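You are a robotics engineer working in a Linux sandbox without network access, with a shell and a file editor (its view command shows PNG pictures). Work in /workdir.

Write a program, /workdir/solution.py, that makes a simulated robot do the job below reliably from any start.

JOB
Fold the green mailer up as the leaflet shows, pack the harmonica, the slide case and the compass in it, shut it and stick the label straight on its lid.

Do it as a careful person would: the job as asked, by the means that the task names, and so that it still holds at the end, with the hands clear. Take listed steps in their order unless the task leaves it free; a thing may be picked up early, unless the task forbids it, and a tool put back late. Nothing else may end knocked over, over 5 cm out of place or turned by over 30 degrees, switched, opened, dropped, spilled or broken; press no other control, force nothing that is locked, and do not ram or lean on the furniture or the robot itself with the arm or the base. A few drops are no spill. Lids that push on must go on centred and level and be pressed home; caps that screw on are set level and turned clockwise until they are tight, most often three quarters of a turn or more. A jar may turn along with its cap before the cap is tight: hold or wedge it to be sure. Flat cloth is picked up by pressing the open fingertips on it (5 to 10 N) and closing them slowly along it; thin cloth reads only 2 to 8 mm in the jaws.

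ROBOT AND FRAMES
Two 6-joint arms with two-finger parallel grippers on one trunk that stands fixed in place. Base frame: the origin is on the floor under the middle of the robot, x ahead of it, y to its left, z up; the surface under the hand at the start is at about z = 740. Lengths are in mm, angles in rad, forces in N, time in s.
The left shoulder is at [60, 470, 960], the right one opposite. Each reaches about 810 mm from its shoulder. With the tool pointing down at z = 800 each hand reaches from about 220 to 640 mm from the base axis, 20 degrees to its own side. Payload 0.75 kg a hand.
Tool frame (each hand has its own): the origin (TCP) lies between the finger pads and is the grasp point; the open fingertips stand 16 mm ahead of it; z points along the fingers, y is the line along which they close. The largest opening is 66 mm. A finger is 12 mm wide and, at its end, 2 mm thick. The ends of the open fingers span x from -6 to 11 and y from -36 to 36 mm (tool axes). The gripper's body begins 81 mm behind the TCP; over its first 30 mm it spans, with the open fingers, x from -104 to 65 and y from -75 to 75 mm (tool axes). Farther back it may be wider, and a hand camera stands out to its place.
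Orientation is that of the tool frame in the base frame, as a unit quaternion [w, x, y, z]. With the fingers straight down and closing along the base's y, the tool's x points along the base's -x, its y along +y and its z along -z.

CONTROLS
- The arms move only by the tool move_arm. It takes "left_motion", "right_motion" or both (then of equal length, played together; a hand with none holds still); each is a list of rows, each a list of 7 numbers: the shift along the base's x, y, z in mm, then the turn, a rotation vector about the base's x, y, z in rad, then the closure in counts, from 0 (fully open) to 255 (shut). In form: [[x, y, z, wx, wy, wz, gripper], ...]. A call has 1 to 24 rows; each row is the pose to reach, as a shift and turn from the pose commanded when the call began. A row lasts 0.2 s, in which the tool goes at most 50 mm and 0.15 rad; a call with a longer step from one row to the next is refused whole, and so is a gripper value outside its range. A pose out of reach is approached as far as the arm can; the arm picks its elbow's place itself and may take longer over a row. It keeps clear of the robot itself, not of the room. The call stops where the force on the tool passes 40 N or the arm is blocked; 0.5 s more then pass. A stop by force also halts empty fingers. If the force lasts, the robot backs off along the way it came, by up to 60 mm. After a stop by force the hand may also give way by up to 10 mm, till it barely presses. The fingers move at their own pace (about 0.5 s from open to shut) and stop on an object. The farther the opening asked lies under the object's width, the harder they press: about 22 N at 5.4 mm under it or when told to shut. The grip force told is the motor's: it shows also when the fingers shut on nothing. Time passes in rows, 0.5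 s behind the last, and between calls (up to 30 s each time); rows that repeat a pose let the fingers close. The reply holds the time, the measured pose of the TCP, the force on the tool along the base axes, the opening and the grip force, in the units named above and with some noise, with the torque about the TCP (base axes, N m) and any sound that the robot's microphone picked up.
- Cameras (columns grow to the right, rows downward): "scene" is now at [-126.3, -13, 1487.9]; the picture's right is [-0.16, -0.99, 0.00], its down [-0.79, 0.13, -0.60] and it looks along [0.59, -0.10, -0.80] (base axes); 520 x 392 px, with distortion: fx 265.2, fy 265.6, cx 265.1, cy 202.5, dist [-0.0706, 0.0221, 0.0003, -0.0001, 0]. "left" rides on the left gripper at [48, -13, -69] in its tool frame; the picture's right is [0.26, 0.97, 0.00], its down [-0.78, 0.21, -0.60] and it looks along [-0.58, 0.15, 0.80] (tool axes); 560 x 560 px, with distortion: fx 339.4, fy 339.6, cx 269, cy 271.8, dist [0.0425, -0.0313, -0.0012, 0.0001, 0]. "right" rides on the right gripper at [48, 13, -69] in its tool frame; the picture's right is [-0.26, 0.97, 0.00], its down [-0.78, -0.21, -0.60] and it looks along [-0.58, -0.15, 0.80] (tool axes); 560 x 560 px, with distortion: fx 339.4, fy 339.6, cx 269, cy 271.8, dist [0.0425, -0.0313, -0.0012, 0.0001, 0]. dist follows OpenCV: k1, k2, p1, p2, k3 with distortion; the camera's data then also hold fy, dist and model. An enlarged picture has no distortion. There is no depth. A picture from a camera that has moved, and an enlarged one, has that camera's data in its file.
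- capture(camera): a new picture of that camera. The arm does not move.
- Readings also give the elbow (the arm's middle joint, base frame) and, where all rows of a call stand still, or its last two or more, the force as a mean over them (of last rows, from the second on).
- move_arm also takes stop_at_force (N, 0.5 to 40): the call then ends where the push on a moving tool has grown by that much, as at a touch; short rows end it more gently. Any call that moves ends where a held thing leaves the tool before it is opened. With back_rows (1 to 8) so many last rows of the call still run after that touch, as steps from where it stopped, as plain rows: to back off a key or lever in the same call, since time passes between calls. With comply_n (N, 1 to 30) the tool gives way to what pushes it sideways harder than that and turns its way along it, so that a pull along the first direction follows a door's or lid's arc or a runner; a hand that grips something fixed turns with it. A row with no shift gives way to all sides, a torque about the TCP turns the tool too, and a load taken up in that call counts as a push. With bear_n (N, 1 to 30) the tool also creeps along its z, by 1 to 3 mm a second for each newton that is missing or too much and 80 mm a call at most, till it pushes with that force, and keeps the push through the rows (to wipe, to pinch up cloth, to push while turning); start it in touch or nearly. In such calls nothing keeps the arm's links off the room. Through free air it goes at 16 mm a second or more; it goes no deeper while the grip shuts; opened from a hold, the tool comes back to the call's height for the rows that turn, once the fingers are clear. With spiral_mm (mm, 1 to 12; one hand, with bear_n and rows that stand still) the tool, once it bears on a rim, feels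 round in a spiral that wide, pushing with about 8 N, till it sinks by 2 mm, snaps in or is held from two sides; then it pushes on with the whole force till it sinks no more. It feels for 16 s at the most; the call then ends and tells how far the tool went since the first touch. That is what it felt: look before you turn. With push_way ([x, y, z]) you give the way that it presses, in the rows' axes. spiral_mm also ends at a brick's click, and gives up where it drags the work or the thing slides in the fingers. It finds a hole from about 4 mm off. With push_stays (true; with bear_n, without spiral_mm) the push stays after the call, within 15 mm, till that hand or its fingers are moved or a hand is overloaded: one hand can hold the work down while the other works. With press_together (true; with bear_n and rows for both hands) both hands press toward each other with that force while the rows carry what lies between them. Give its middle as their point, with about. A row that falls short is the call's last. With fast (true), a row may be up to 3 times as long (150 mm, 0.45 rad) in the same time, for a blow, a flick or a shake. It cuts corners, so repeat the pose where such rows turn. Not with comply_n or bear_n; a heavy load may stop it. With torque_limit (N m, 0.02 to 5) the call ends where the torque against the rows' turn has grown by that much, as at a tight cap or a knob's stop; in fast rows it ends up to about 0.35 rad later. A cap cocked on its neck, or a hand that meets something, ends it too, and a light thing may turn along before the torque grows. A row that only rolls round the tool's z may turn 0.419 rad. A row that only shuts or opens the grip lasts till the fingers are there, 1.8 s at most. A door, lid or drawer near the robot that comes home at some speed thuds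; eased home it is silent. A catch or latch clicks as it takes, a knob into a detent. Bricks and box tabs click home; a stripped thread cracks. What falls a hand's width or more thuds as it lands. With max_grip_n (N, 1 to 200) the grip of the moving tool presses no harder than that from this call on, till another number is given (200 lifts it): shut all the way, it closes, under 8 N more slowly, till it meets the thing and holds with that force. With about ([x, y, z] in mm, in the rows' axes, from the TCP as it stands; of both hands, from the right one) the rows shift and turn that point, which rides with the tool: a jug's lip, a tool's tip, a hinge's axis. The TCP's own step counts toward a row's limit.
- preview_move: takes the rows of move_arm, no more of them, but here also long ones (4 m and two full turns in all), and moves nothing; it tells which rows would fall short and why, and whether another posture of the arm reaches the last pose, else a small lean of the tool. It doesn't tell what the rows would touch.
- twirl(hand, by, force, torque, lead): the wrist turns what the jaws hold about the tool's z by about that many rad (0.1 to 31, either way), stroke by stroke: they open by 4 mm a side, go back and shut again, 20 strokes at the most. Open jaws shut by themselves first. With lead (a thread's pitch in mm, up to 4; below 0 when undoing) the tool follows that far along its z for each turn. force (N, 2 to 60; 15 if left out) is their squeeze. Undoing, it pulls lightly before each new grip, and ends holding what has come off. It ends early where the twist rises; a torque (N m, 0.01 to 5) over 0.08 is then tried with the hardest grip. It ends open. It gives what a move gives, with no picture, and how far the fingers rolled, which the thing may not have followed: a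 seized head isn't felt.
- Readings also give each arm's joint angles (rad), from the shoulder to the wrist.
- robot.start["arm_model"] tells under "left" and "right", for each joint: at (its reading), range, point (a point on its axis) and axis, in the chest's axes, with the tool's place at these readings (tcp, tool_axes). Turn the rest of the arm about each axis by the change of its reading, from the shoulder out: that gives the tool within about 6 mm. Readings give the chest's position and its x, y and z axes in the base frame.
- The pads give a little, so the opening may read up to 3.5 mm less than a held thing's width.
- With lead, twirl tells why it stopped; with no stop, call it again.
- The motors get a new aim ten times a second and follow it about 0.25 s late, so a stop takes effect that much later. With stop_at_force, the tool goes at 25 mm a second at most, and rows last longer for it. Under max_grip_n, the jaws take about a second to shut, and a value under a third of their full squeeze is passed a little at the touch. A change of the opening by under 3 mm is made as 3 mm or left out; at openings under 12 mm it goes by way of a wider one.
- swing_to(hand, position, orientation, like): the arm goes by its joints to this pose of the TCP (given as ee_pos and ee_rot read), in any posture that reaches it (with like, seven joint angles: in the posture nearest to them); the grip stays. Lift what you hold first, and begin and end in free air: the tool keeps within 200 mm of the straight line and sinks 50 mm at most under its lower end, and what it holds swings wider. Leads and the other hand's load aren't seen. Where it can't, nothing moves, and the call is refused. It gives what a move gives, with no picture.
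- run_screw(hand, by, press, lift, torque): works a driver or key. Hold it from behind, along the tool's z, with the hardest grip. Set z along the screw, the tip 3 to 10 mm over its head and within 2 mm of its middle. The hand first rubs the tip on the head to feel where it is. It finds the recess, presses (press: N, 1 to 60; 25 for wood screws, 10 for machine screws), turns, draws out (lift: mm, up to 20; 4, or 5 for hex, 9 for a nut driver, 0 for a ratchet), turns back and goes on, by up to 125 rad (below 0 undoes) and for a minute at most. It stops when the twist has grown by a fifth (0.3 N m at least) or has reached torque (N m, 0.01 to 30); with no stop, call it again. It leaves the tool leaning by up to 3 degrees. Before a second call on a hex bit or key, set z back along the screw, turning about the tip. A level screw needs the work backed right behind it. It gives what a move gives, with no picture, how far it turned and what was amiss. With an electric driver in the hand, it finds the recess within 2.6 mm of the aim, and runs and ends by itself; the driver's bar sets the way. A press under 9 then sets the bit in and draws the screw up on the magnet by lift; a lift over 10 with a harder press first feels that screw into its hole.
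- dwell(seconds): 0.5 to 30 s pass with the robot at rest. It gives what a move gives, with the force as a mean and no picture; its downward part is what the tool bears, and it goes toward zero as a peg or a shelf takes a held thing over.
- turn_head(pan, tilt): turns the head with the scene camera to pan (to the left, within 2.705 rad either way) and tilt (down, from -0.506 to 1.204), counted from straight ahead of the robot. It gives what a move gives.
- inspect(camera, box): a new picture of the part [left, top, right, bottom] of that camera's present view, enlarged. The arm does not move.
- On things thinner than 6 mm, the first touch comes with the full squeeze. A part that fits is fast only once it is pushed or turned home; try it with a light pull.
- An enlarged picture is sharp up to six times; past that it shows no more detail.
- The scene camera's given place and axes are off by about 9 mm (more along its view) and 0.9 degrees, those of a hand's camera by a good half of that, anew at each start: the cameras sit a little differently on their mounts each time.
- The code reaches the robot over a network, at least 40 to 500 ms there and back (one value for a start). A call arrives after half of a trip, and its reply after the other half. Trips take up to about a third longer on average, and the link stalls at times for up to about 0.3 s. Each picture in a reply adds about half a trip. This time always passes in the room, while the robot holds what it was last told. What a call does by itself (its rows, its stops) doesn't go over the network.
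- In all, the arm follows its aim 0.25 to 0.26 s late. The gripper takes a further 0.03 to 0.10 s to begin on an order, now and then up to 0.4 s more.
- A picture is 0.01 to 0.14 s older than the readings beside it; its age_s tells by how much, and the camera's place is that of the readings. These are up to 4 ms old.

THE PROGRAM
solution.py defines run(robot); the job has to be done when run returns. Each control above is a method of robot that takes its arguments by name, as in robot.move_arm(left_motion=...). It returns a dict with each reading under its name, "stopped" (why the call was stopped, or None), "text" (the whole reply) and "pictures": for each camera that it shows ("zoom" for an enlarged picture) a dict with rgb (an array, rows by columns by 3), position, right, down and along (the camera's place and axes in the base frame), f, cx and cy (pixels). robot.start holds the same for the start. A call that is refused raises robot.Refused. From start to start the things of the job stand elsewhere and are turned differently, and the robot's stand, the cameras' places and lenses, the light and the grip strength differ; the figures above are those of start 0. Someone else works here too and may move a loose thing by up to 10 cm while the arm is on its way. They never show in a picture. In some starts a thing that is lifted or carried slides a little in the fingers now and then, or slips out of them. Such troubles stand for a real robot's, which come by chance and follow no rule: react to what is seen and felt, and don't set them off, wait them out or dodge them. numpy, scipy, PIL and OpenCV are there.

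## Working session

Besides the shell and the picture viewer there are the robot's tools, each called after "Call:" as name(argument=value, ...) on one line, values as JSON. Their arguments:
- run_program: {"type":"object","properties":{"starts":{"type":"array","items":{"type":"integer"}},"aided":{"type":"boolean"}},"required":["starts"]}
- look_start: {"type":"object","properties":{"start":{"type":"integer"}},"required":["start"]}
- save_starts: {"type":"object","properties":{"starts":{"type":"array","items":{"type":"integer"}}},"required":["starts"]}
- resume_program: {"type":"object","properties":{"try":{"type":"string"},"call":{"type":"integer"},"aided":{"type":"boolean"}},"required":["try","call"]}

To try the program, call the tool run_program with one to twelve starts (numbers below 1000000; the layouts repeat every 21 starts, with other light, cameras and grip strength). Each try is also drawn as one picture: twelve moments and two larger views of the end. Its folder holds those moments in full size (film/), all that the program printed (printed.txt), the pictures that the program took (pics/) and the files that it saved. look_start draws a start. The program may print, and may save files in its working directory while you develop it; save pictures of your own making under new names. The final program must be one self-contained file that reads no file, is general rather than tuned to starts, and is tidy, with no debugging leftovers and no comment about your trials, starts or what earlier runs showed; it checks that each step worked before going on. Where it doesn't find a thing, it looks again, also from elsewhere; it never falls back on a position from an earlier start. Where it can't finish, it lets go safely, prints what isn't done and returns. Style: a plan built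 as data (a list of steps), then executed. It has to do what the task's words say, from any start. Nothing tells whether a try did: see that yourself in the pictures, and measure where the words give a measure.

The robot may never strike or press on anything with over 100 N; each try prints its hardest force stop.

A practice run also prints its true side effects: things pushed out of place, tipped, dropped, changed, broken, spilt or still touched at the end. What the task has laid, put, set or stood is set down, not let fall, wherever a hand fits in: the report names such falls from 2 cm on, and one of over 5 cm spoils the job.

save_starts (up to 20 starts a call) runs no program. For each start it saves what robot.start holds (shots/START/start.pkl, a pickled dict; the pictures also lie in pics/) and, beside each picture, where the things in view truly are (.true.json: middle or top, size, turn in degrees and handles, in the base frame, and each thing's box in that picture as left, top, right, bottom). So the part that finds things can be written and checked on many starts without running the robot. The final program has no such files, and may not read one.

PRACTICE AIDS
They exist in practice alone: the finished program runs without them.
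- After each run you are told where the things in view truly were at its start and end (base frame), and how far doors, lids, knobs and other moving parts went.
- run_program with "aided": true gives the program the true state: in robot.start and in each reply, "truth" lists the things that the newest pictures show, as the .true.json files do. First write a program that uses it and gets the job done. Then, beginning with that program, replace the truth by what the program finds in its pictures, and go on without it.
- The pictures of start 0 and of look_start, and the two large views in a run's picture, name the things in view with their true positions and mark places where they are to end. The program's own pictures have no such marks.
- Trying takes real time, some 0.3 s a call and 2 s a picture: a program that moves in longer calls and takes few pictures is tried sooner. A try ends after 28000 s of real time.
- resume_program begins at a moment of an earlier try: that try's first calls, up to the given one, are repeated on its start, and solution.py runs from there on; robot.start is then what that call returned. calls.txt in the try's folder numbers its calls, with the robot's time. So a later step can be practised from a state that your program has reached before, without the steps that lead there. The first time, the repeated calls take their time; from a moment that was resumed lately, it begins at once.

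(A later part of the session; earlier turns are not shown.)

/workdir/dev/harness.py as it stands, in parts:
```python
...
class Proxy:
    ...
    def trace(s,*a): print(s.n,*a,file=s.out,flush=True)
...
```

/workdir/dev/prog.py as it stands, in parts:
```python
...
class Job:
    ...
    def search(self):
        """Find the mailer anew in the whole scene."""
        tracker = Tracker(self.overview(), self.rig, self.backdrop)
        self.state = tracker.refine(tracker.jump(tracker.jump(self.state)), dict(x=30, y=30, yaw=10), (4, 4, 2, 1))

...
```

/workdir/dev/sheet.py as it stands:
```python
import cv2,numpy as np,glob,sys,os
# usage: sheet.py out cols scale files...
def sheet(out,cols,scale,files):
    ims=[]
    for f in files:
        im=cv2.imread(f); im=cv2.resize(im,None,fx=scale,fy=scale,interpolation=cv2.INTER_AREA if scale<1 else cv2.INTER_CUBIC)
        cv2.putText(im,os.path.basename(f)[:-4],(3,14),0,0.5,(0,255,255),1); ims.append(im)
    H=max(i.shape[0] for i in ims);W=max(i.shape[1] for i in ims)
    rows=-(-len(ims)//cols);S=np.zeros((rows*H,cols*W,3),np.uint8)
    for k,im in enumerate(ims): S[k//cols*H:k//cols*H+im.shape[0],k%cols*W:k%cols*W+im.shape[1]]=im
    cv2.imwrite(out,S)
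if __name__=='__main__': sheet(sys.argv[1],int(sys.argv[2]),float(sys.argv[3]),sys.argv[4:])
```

```bash
cd /workdir; sed -n 232,260p runs/105_start58/trace.txt | cut -c1-260; echo; for r in 105_start56 105_start54 105_start52 105_start44; do echo $r; grep -n -E "pinch_side|PEEK (level|32|shut|5|-2|-8|-14) " runs/$r/trace.txt | cut -c1-220 | head -16; done; cat dev/show.py; python3 dev/show.py 3 1 105_start58:320,322,324,330,342
```

```text
311 inspect lock_side:1673>zoom:1013 
311 PEEK on ears lbe=93 lfe=84 B=89 F=88 x=381 y=-5 yaw=-91
316 643 lock_side:1681  |r [118  -2  75] e[-1.9 -1.5  0.1] f[ 9 -3  1] w65/0 
317 inspect lock_side:1681>zoom:1013 
317 PEEK up lbe=92 lfe=83 ri=23 rfe=90 rt=12 ro=90 rbe=91 x=381 y=-4 yaw=-91
318 inspect lock_side:1683>confirm:1102>look:1031>zoom:1013 
318 LOOK 379,-1,-91.1 d[-3.1  0.3 -0.6] F=88/? B=88/? lfe=89/83 lbe=93/92 rfe=87/90 rbe=92/91 ro=85/90 rr=16/12+24 
319 645 lock_side:1684  |r [108   0  61] e[ 1.6  0.2 -1.5] f[1 3 6] w66/0 
320 inspect lock_side:1684>zoom:1013 
320 PEEK 50 lbe=92 lfe=83 ri=28 rfe=90 rt=46 ro=90 rbe=91 x=381 y=-4 yaw=-91
321 647 lock_side:1685  |r [103  -2  42] e[ 4.3 -0.8 -5.4] f[ 5 -4  5] w57/0 
322 inspect lock_side:1685>zoom:1013 
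322 PEEK level lbe=92 lfe=83 ri=24 rfe=90 rt=98 ro=90 rbe=91 x=381 y=-4 yaw=-91
323 651 lock_side:1687>pinch_side:1651  |r [85 -1 18] e[-0.5  2.3  3.2] f[ 6 -3  4] w32/2 
324 inspect lock_side:1687>pinch_side:1651>zoom:1013 
324 PEEK 32 lbe=92 lfe=83 ri=52 rfe=89 rt=99 ro=90 rbe=90 x=381 y=-4 yaw=-91
325 653 lock_side:1687>pinch_side:1653  |r [88 -1 17] e[0.4 2.6 2.3] f[-2  2  1] w23/18 stopped in row 2 (right hand): the held thing left the tool
328 656 lock_side:1687>pinch_side:1653  |l [-74   2  59] e[-2.1 -4.9 -0.5] f[ 5  5 19] w60/0 |r [89 -1 17] e[0.5 2.6 2.4] f[-5  4 -2] w22/17 
329 659 lock_side:1687>pinch_side:1654  |r [91 -1 20] e[-3.4  1.9  3.3] f[-8  5 -4] w19/17 
330 inspect lock_side:1687>pinch_side:1654>zoom:1013 
330 PEEK shut lbe=91 lfe=83 ri=85 rfe=89 rt=81 ro=88 rbe=89 x=381 y=-3 yaw=-91
331 662 let_go:2009  |l [-72   9  63] e[0.4 1.8 3.6] f[-2 -4  0] w60/0 
332 664 let_go:2010  |l [-137   -3  120] e[-0.2 -1.1 -5.9] f[ 2  5 -4] w61/0 
333 665 let_go:2009  |r [96 -3 18] e[2.  0.3 1.5] f[-1  1 -3] w32/0 
334 668 let_go:2010  |r [100 -17 123] e[-0.3  0.8 -1.3] f[ 1 -1 -5] w32/0 
342 inspect look:1031>zoom:1013 
342 LOOK 379,-1,-90.8 d[-1.8  0.8 -0.3] F=88/? B=88/? lfe=89/78 lbe=93/? rfe=87/89 rbe=92/? ro=89/89 rr=139/69+-1 
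343 inspect lock_side:1668>make_room:1291>look:1031>zoom:1013 
343 LOOK 379,-1,-90.8 d[-1.8  0.8 -0.3] F=88/? B=88/? lfe=89/78 lbe=93/? rfe=87/89 rbe=92/? ro=89/89 rr=139/69+-1 

105_start56
276:373 PEEK level ri=22 rt=95 ro=87 rfe=89 rbe=89 lfe=87 lbe=93 x=364 y=-64 yaw=-90
277:374 714 lock_side:1687>pinch_side:1651  |r [85 -1 16] e[-0.3  2.3  2.1] f[ 6 -4  3] w30/2 
278:375 inspect lock_side:1687>pinch_side:1651>zoom:1013 
279:375 PEEK 32 ri=56 rt=98 ro=88 rfe=89 rbe=89 lfe=87 lbe=93 F=87 x=364 y=-64 yaw=-90
280:376 716 lock_side:1687>pinch_side:1653  |r [87 -2 16] e[-0.8  1.1  1.4] f[ 0 -1  0] w24/1 stopped in row 2 (right hand): the held thing left the tool
281:379 719 lock_side:1687>pinch_side:1653  |l [-73   3  59] e[-0.8 -4.9 -0.4] f[ 2  1 20] w60/0 |r [88 -2 16] e[-0.4  1.1  1.4] f[-5  3 -4] w24/1 
282:380 721 lock_side:1687>pinch_side:1654  |r [94 -2 17] e[0.1 1.1 0.1] f[-8  4  0] w9/29 
283:381 inspect lock_side:1687>pinch_side:1654>zoom:1013 
284:381 PEEK shut ri=108 rt=71 ro=89 rfe=89 rbe=89 lfe=88 lbe=89 x=364 y=-63 yaw=-90
285:382 723 lock_side:1687>pinch_side:1658  |r [94 -2 17] e[-0.9  1.1  0.4] f[-4  3 12] w9/29 
286:383 inspect lock_side:1687>pinch_side:1658>zoom:1013 
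287:383 PEEK 5 ri=108 rt=71 ro=89 rfe=89 rbe=89 lfe=87 lbe=89 x=364 y=-64 yaw=-90
288:384 725 lock_side:1687>pinch_side:1658  |r [94 -2 16] e[-0.6  0.9  0.5] f[ 5  0 10] w8/28 
289:385 inspect lock_side:1687>pinch_side:1658>zoom:1013 
290:385 PEEK -2 ri=102 rt=77 ro=90 rfe=89 rbe=89 lfe=87 lbe=89 x=364 y=-64 yaw=-90
291:386 727 lock_side:1687>pinch_side:1658  |r [95 -2 16] e[-0.   0.8  0.6] f[10 -6  9] w10/32 heard: click, click
105_start54
250:321 PEEK level lfe=86 lbe=94 ro=89 rbe=89 rt=97 ri=24 rfe=89 x=381 y=21 yaw=-91
251:322 648 lock_side:1687>pinch_side:1651  |r [85  0 18] e[0.1 3.7 3.5] f[0 0 0] w32/2 stopped in row 12 (right hand): the held thing left the tool
252:325 651 lock_side:1687>pinch_side:1651  |l [-72   2  59] e[-0.6 -5.6 -0.1] f[ 6  2 18] w60/0 |r [85  0 17] e[-0.1  3.8  3.1] f[ 8 -4  5] w32/2 
253:326 inspect lock_side:1687>pinch_side:1651>zoom:1013 
254:326 PEEK 32 F=87 lfe=85 lbe=90 ro=90 rbe=89 rt=98 ri=53 rfe=89 x=381 y=21 yaw=-91
255:327 653 lock_side:1687>pinch_side:1653  |r [88  0 18] e[0.3 3.4 3.2] f[2 0 1] w21/23 stopped in row 2 (right hand): the held thing left the tool
256:330 656 lock_side:1687>pinch_side:1653  |l [-73   3  59] e[-1.8 -4.6 -0. ] f[ 3  1 22] w60/0 |r [89 -1 18] e[0.7 2.5 2.8] f[-7  4 -2] w24/1 
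257:331 659 lock_side:1687>pinch_side:1654  |r [95 -1 18] e[1.4 1.8 2. ] f[-8  5 -2] w9/27 
258:332 inspect lock_side:1687>pinch_side:1654>zoom:1013 
259:332 PEEK shut lfe=85 lbe=89 ro=89 rbe=89 rt=71 ri=109 rfe=89 x=381 y=22 yaw=-91
260:333 661 lock_side:1687>pinch_side:1658  |r [95 -1 18] e[0.4 1.8 2. ] f[-4  2 17] w9/26 
261:334 inspect lock_side:1687>pinch_side:1658>zoom:1013 
262:334 PEEK 5 lfe=85 lbe=89 ro=89 rbe=89 rt=71 ri=108 rfe=89 x=381 y=22 yaw=-91
263:335 663 lock_side:1687>pinch_side:1658  |r [95 -1 18] e[0.5 1.7 2.1] f[ 8 -4 13] w8/25 heard: click, click
264:336 inspect lock_side:1687>pinch_side:1658>zoom:1013 
265:336 PEEK -2 lfe=85 lbe=89 ro=90 rbe=89 rt=79 ri=100 rfe=89 x=381 y=22 yaw=-91
105_start52
246:311 PEEK level lfe=84 lbe=95 ro=90 rfe=90 ri=26 rt=98 rbe=90 x=394 y=3 yaw=-86
247:312 624 lock_side:1687>pinch_side:1651  |r [85 -1 17] e[-0.5  2.3  2.7] f[ 0 -1  0] w32/1 stopped in row 12 (right hand): the held thing left the tool
248:315 627 lock_side:1687>pinch_side:1651  |l [-72   3  59] e[-0.8 -4.3 -0.3] f[ 2  2 18] w60/0 |r [84 -1 17] e[-0.6  2.6  2.7] f[ 7 -4  4] w32/2 
249:316 inspect lock_side:1687>pinch_side:1651>zoom:1013 
250:316 PEEK 32 F=87 lfe=84 lbe=90 ro=90 rfe=89 ri=54 rt=98 rbe=89 x=394 y=3 yaw=-86
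251:317 628 lock_side:1687>pinch_side:1653  |r [88 -1 17] e[-0.2  2.7  1.6] f[-6  5 -3] w25/3 
252:318 631 lock_side:1687>pinch_side:1654  |r [95 -1 18] e[0.8 2.4 1.7] f[-7  7 -4] w9/28 
253:319 inspect lock_side:1687>pinch_side:1654>zoom:1013 
254:319 PEEK shut lfe=84 lbe=90 ro=89 rfe=89 ri=108 rt=72 rbe=89 x=394 y=4 yaw=-86
255:320 632 lock_side:1687>pinch_side:1658  |r [95 -1 18] e[0.  2.6 1.6] f[-5  4 17] w9/28 
256:321 inspect lock_side:1687>pinch_side:1658>zoom:1013 
257:321 PEEK 5 lfe=84 lbe=89 ro=89 rfe=89 ri=107 rt=72 rbe=89 x=394 y=4 yaw=-86
258:322 634 lock_side:1687>pinch_side:1658  |r [95  0 17] e[0.4 2.5 1.6] f[ 6 -3 12] w8/28 heard: click, click
259:323 inspect lock_side:1687>pinch_side:1658>zoom:1013 
260:323 PEEK -2 lfe=84 lbe=89 ro=90 rfe=89 ri=100 rt=79 rbe=89 x=394 y=4 yaw=-86
261:324 636 lock_side:1687>pinch_side:1659  |r [95 -1 18] e[0.3 2.3 1.6] f[-5  6 -1] w8/28 
105_start44
235:301 PEEK level lfe=87 lbe=95 ri=29 rt=98 rbe=91 ro=90 rfe=90 x=395 y=23 yaw=-89
236:302 568 lock_side:1687>pinch_side:1651  |r [85 -1 17] e[0.3 2.8 2.5] f[ 3 -2 -1] w32/2 stopped in row 12 (right hand): the held thing left the tool
237:305 571 lock_side:1687>pinch_side:1651  |l [-72   3  59] e[-0.3 -5.  -0.2] f[ 4  3 20] w63/0 |r [85  0 17] e[0.1 2.8 2.5] f[ 8 -4  5] w32/2 
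238:306 inspect lock_side:1687>pinch_side:1651>zoom:1013 
239:306 PEEK 32 lfe=87 F=86 lbe=96 ri=55 rt=98 rbe=90 ro=89 rfe=89 x=395 y=23 yaw=-89
240:307 573 lock_side:1687>pinch_side:1653  |r [88  0 17] e[-0.3  3.4  1.5] f[-5  4 -4] w25/4 
241:308 575 lock_side:1687>pinch_side:1654  |r [94 -1 19] e[-0.5  2.   2.7] f[-3  3 -3] w13/18 
242:309 inspect lock_side:1687>pinch_side:1654>zoom:1013 
243:309 PEEK shut lfe=88 lbe=96 ri=104 rt=70 rbe=89 ro=89 rfe=89 x=395 y=23 yaw=-90
244:310 577 lock_side:1687>pinch_side:1658  |r [95 -1 18] e[-0.3  1.8  1.2] f[-5  5 16] w10/14 
245:311 inspect lock_side:1687>pinch_side:1658>zoom:1013 
246:311 PEEK 5 lfe=87 lbe=95 ri=108 rt=69 rbe=89 ro=89 rfe=89 x=395 y=23 yaw=-90
247:312 579 lock_side:1687>pinch_side:1658  |r [96 -1 17] e[0.8 1.8 1.2] f[ 6 -3 12] w8/21 
248:313 inspect lock_side:1687>pinch_side:1658>zoom:1013 
249:313 PEEK -2 lfe=87 lbe=95 ri=109 rt=70 rbe=89 ro=90 rfe=89 x=395 y=23 yaw=-90
250:314 580 lock_side:1687>pinch_side:1658  |r [96 -1 16] e[1.4 1.6 1.1] f[12 -7 13] w10/21 
"""show.py cols scale run:n,n,n ... -> pics/a.png (pictures by call number)"""
import sys; sys.path.insert(0,'/workdir/dev')
import pickle,glob
from sheet import sheet
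fs=[]
for a in sys.argv[3:]:
    run,ns=a.split(':')
    L=pickle.load(open('/workdir/runs/%s/log.pkl'%run,'rb')); F=sorted(glob.glob('/workdir/runs/%s/pics/*.png'%run),key=lambda f:(int(f.split('/')[-1].split('_')[0]),f))
    E=[e['n'] for e in L for k in e['pictures']]
    m=dict(zip(E[::-1],F[::-1]))
    fs+=[m[int(n)] for n in ns.split(',')]
sheet('/workdir/pics/a.png',int(sys.argv[1]),float(sys.argv[2]),fs)
```

View /workdir/pics/a.png

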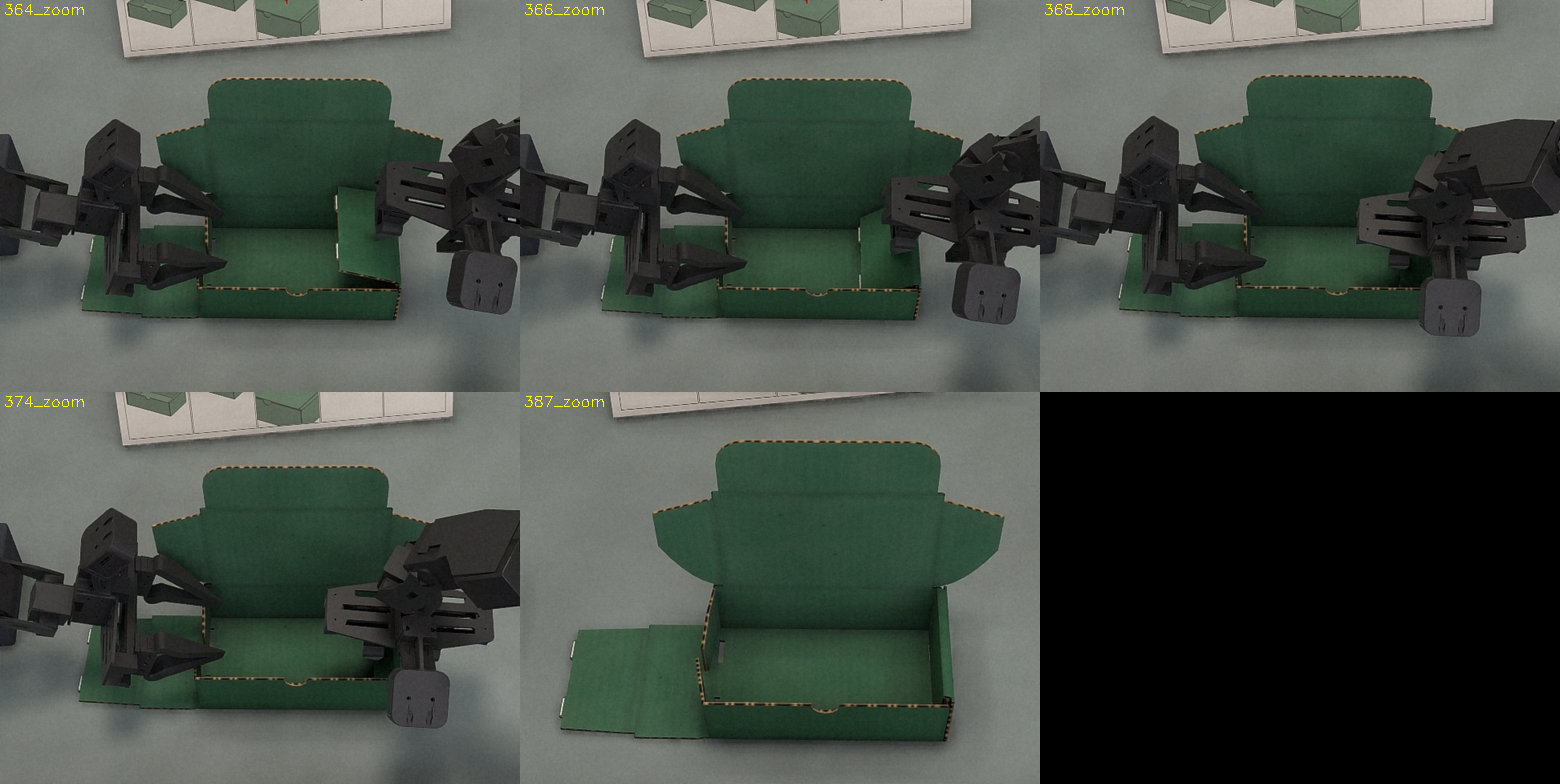

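```bash
cd /workdir; sed -n 286,322p runs/105_start58/trace.txt | grep -v inspect | cut -c1-220; echo; sed -n 250,266p runs/105_start44/trace.txt | grep -v inspect| cut -c1-220
```

```text
366 PEEK on ears lbe=83 lfe=78 B=91 F=91 x=373 y=-2 yaw=-93
370 721 lock_side:1681  |r [90 -2 54] e[ 0.6 -0.2  0.1] f[ 5 -4  1] w44/0 
371 PEEK up lbe=83 lfe=78 ri=106 rfe=89 rt=69 ro=89 rbe=89 x=372 y=-2 yaw=-93
372 LOOK 372,2,-93.0 d[-0.6  1.  -0.5] F=89/? B=89/? lfe=89/78 lbe=93/83 rfe=87/89 rbe=92/89 ro=85/89 rr=139/69+106 
373 724 lock_side:1684  |r [85 -2 55] e[-0.5 -0.2 -0.2] f[ 5 -5  1] w44/0 
374 PEEK 50 lbe=83 lfe=78 ri=106 rfe=89 rt=69 ro=89 rbe=89 x=372 y=-2 yaw=-93
375 725 lock_side:1685  |r [81 -2 55] e[ 0.2 -0.2 -0.6] f[ 7 -5  1] w44/1 
376 PEEK level lbe=83 lfe=77 ri=106 rfe=89 rt=69 ro=89 rbe=89 x=372 y=-2 yaw=-93
377 729 lock_side:1687>pinch_side:1651  |r [85 -1 14] e[ 0.1  2.  -0.3] f[ 7 -3  2] w33/0 
378 PEEK 32 lbe=83 lfe=77 ri=106 rfe=89 rt=69 ro=89 rbe=89 x=372 y=-2 yaw=-93
379 730 lock_side:1687>pinch_side:1653  |r [89 -1 14] e[ 1.   1.7 -1.4] f[-6  4 -3] w24/0 
380 733 lock_side:1687>pinch_side:1654  |r [96 -2 14] e[ 1.7  1.6 -3. ] f[-9  6 -1] w9/19 
381 PEEK shut lbe=84 lfe=78 ri=111 rfe=89 rt=68 ro=90 rbe=89 x=372 yaw=-93
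382 735 lock_side:1687>pinch_side:1658  |r [96 -2 13] e[ 1.   0.9 -3.5] f[-4  3  9] w9/20 
383 PEEK 5 lbe=83 lfe=77 ri=111 rfe=89 rt=69 ro=90 rbe=89 x=372 yaw=-93
384 737 lock_side:1687>pinch_side:1658  |r [97 -2 12] e[ 1.7  0.6 -3.5] f[ 6 -1  6] w9/18 
385 PEEK -2 lbe=83 lfe=77 ri=110 rfe=89 rt=69 ro=90 rbe=89 x=372 yaw=-93
386 739 lock_side:1687>pinch_side:1658  |r [97 -3 12] e[ 2.3  0.3 -3.5] f[10 -4  7] w10/21 
387 PEEK -8 lbe=83 lfe=77 ri=110 rfe=90 rt=69 ro=90 rbe=90 x=372 yaw=-93
388 742 lock_side:1687>pinch_side:1658  |r [100  -2  11] e[ 5.1  0.3 -3.9] f[17 -7 10] w16/21 
389 PEEK -14 lbe=83 lfe=77 ri=108 rfe=90 rt=71 ro=90 rbe=90 x=372 yaw=-93
390 744 lock_side:1687>pinch_side:1659  |r [96 -3 13] e[ 1.4 -0.1 -3.3] f[-10   6   0] w8/21 
391 745 lock_side:1687>pinch_side:1660  |r [96 -3 15] e[ 0.6 -0.4 -0.8] f[-7  5 -4] w35/0 
392 747 lock_side:1687>pinch_side:1661  |r [ 94 -20  98] e[-1.   0.8 -1.3] f[ 1 -1 -4] w34/0 
393 750 lock_side:1688>lift_off:1210  |l [-76  -3 114] e[-2.2 -1.6 -5.3] f[ 4  5 -5] w60/0 
401 LOOK 382,-2,-90.8 d[ 8.7 -2.8  1.7] F=89/? B=89/? lfe=83/77 lbe=79/? rfe=87/? rbe=92/? ro=56/53 rr=180/54+63 

314 580 lock_side:1687>pinch_side:1658  |r [96 -1 16] e[1.4 1.6 1.1] f[12 -7 13] w10/21 
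315 PEEK -8 lfe=87 lbe=95 ri=104 rt=76 rbe=90 ro=90 rfe=90 x=395 y=23 yaw=-90
316 582 lock_side:1687>pinch_side:1658  |r [99 -1 16] e[3.6 1.3 0.8] f[16 -8 15] w16/21 heard: click, click
317 PEEK -14 lfe=87 lbe=95 ri=100 rt=79 rbe=90 ro=90 rfe=90 x=395 y=24 yaw=-90
318 584 lock_side:1687>pinch_side:1659  |r [95 -3 15] e[ 0.3  0.3 -1.1] f[-8  6 -5] w8/21 
319 585 lock_side:1687>pinch_side:1660  |r [96 -3 15] e[ 0.6 -0.2 -0.8] f[-8  4 -3] w34/0 
320 587 lock_side:1687>pinch_side:1661  |r [ 94 -20  99] e[-0.6  0.3 -0.6] f[ 1  0 -5] w34/0 
321 590 lock_side:1688>lift_off:1210  |l [-73   7 116] e[-1.2 -1.2 -3.6] f[ 2  5 -5] w64/0 
330 LOOK 392,26,-90.8 d[-4.3  1.2 -1.2] F=89/? B=86/? lfe=91/88 lbe=94/92 rfe=89/? rbe=92/? ro=88/? rr=180/79+-1 
330 END 7 lock the right side wall True 392,26,-90.8 d[-4.3  1.2 -1.2] F=89/? B=86/? lfe=91/88 lbe=94/92 rfe=89/? rbe=92/? ro=88/? rr=180/79+-1
330 SNAP 8 raise the left side wall
331 LOOK 398,25,-89.2 d[2.1 0.  0.3] F=90/? B=90/? lfe=91/88 lbe=94/92 rfe=90/? rbe=90/? ro=90/? rr=180/79+-1 
```

```bash
cd /workdir; cat > dev/locks.py <<'EOF'
"""locks.py RUNS: grip and clicks in each pinch"""
import sys,glob,re
for pat in sys.argv[1:]:
  for f in sorted(glob.glob('runs/%s*/trace.txt'%pat)):
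    out=[];cur=None;last=''
    for l in open(f):
        if 'pinch_side' in l and '|' in l and 'inspect' not in l: last=l
        m=re.match(r'\d+ PEEK (32|shut|5|-2|-8|-14|r\S*) (.*)',l)
        if m and last:
            h=re.findall(r'\|([lr]) \[[^\]]*\] e\[([^\]]*)\] f\[([^\]]*)\] w(\d+)/(\d+)',last)[-1]
            t=re.search(h[0]+r't=(\d+)',m[2])
            if m[1]=='32': cur=[h[0]]; out.append(cur); continue
            if cur is None: continue
            cur.append('%s:w%s/%s fz%s t%s%s'%(m[1],h[3],h[4],h[2].split()[-1],t[1] if t else '?','*'*last.count('click')))
    for c in out: print(f.split('/')[1][:12].ljust(12),' | '.join(c))
EOF
python3 dev/locks.py 103 105
```

```text
103_start19  r | shut:w9/19 fz-4 t75 | 5:w9/19 fz15 t76 | -2:w9/18 fz11 t80**
103_start19  r | shut:w9/21 fz-1 t70 | 5:w9/21 fz16 t71 | -2:w9/21 fz9 t79 | -8:w10/21 fz10 t79** | shut:w34/0 fz-4 t79
103_start22  r | shut:w9/25 fz-4 t72 | 5:w9/25 fz16 t73 | -2:w8/24 fz9 t79**
103_start22  r | shut:w9/26 fz-4 t71 | 5:w9/26 fz15 t71 | -2:w8/26 fz9 t78 | -8:w10/26 fz12 t79** | shut:w34/0 fz-4 t80
103_start23  r | shut:w9/29 fz0 t73 | 5:w9/29 fz15 t73 | -2:w8/28 fz10 t79 | -8:w10/32 fz12 t80**
103_start23  r | shut:w9/24 fz-3 t75 | 5:w9/24 fz13 t76 | -2:w8/22 fz11 t80** | shut:w33/0 fz-4 t80
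103_start25  r | shut:w9/28 fz1 t70 | 5:w9/29 fz15 t70 | -2:w8/27 fz9 t78 | -8:w10/32 fz10 t79**
103_start25  r | shut:w9/31 fz-4 t70 | 5:w9/30 fz15 t71 | -2:w8/29 fz12 t78 | -8:w10/34 fz11 t80** | shut:w34/0 fz-4 t80
103_start28  r | shut:w9/33 fz1 t75 | 5:w9/33 fz13 t75 | -2:w8/33 fz11 t80**
103_start28  l | shut:w9/33 fz-4 t70 | 5:w9/33 fz17 t70 | -2:w8/33 fz11 t77 | -8:w10/33 fz12 t80** | shut:w34/0 fz-4 t80
103_start36  r | shut:w15/21 fz-2 t73 | 5:w14/19 fz18 t72 | -2:w9/19 fz13 t71 | -8:w10/21 fz14 t79**
103_start36  r | shut:w15/20 fz-2 t73 | 5:w14/18 fz17 t72 | -2:w9/24 fz11 t73 | -8:w10/23 fz14 t79** | shut:w34/0 fz-4 t79
103_start39  r | shut:w9/29 fz0 t72 | 5:w9/30 fz16 t72 | -2:w8/28 fz10 t79**
103_start39  r | shut:w9/29 fz0 t73 | 5:w9/29 fz14 t73 | -2:w8/27 fz10 t80** | shut:w34/0 fz-4 t80
105_start26  r | shut:w9/32 fz-5 t70 | 5:w9/33 fz17 t70 | -2:w8/33 fz10 t76 | -8:w10/33 fz10 t79 | -14:w16/33 fz12 t79**
105_start26  l | shut:w9/28 fz-1 t72 | 5:w9/28 fz15 t72 | -2:w8/27 fz9 t79 | -8:w10/30 fz11 t80** | shut:w34/0 fz-4 t80
105_start42  r | shut:w12/18 fz-4 t70 | 5:w10/23 fz17 t69 | -2:w8/23 fz11 t79**
105_start42  l | shut:w9/20 fz-4 t74 | 5:w9/20 fz13 t74 | -2:w9/19 fz11 t80** | shut:w34/0 fz-4 t80
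105_start44  r | shut:w13/18 fz-3 t70 | 5:w10/14 fz16 t69 | -2:w8/21 fz12 t70 | -8:w10/21 fz13 t76 | -14:w16/21 fz15 t79**
105_start44  r | shut:w12/18 fz1 t70 | 5:w10/14 fz14 t69 | -2:w9/18 fz11 t73 | -8:w10/20 fz12 t79** | shut:w34/0 fz-4 t79
105_start46  r | shut:w9/31 fz-3 t71 | 5:w9/32 fz15 t71 | -2:w8/30 fz10 t78 | -8:w10/33 fz13 t80**
105_start46  r | shut:w11/28 fz0 t69 | 5:w10/23 fz16 t73 | -2:w8/33 fz13 t80** | shut:w34/0 fz-4 t80
105_start48  r | shut:w9/32 fz-5 t71 | 5:w9/32 fz16 t71 | -2:w8/32 fz10 t78 | -8:w10/31 fz12 t79**
105_start48  l | shut:w9/32 fz0 t75 | 5:w9/32 fz16 t75 | -2:w8/32 fz11 t80** | shut:w34/0 fz-4 t80
105_start52  r | shut:w9/28 fz-4 t72 | 5:w9/28 fz17 t72 | -2:w8/28 fz12 t79**
105_start52  r | shut:w9/26 fz-5 t73 | 5:w9/26 fz17 t73 | -2:w8/24 fz11 t80** | shut:w34/0 fz-4 t80
105_start54  r | shut:w9/27 fz-2 t71 | 5:w9/26 fz17 t71 | -2:w8/25 fz13 t79**
105_start54  r | shut:w9/34 fz-4 t74 | 5:w9/33 fz13 t74 | -2:w8/33 fz11 t80** | shut:w34/0 fz-4 t80
105_start56  r | shut:w9/29 fz0 t71 | 5:w9/29 fz12 t71 | -2:w8/28 fz10 t77 | -8:w10/32 fz9 t79**
105_start56  r | shut:w9/32 fz0 t70 | 5:w9/32 fz15 t70 | -2:w8/32 fz10 t77 | -8:w10/32 fz10 t80** | shut:w34/0 fz-4 t79
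105_start58  r | shut:w19/17 fz-4 t81
105_start58  r | shut:w9/19 fz-1 t68 | 5:w9/20 fz9 t69 | -2:w9/18 fz6 t69 | -8:w10/21 fz7 t69 | -14:w16/21 fz10 t71
```

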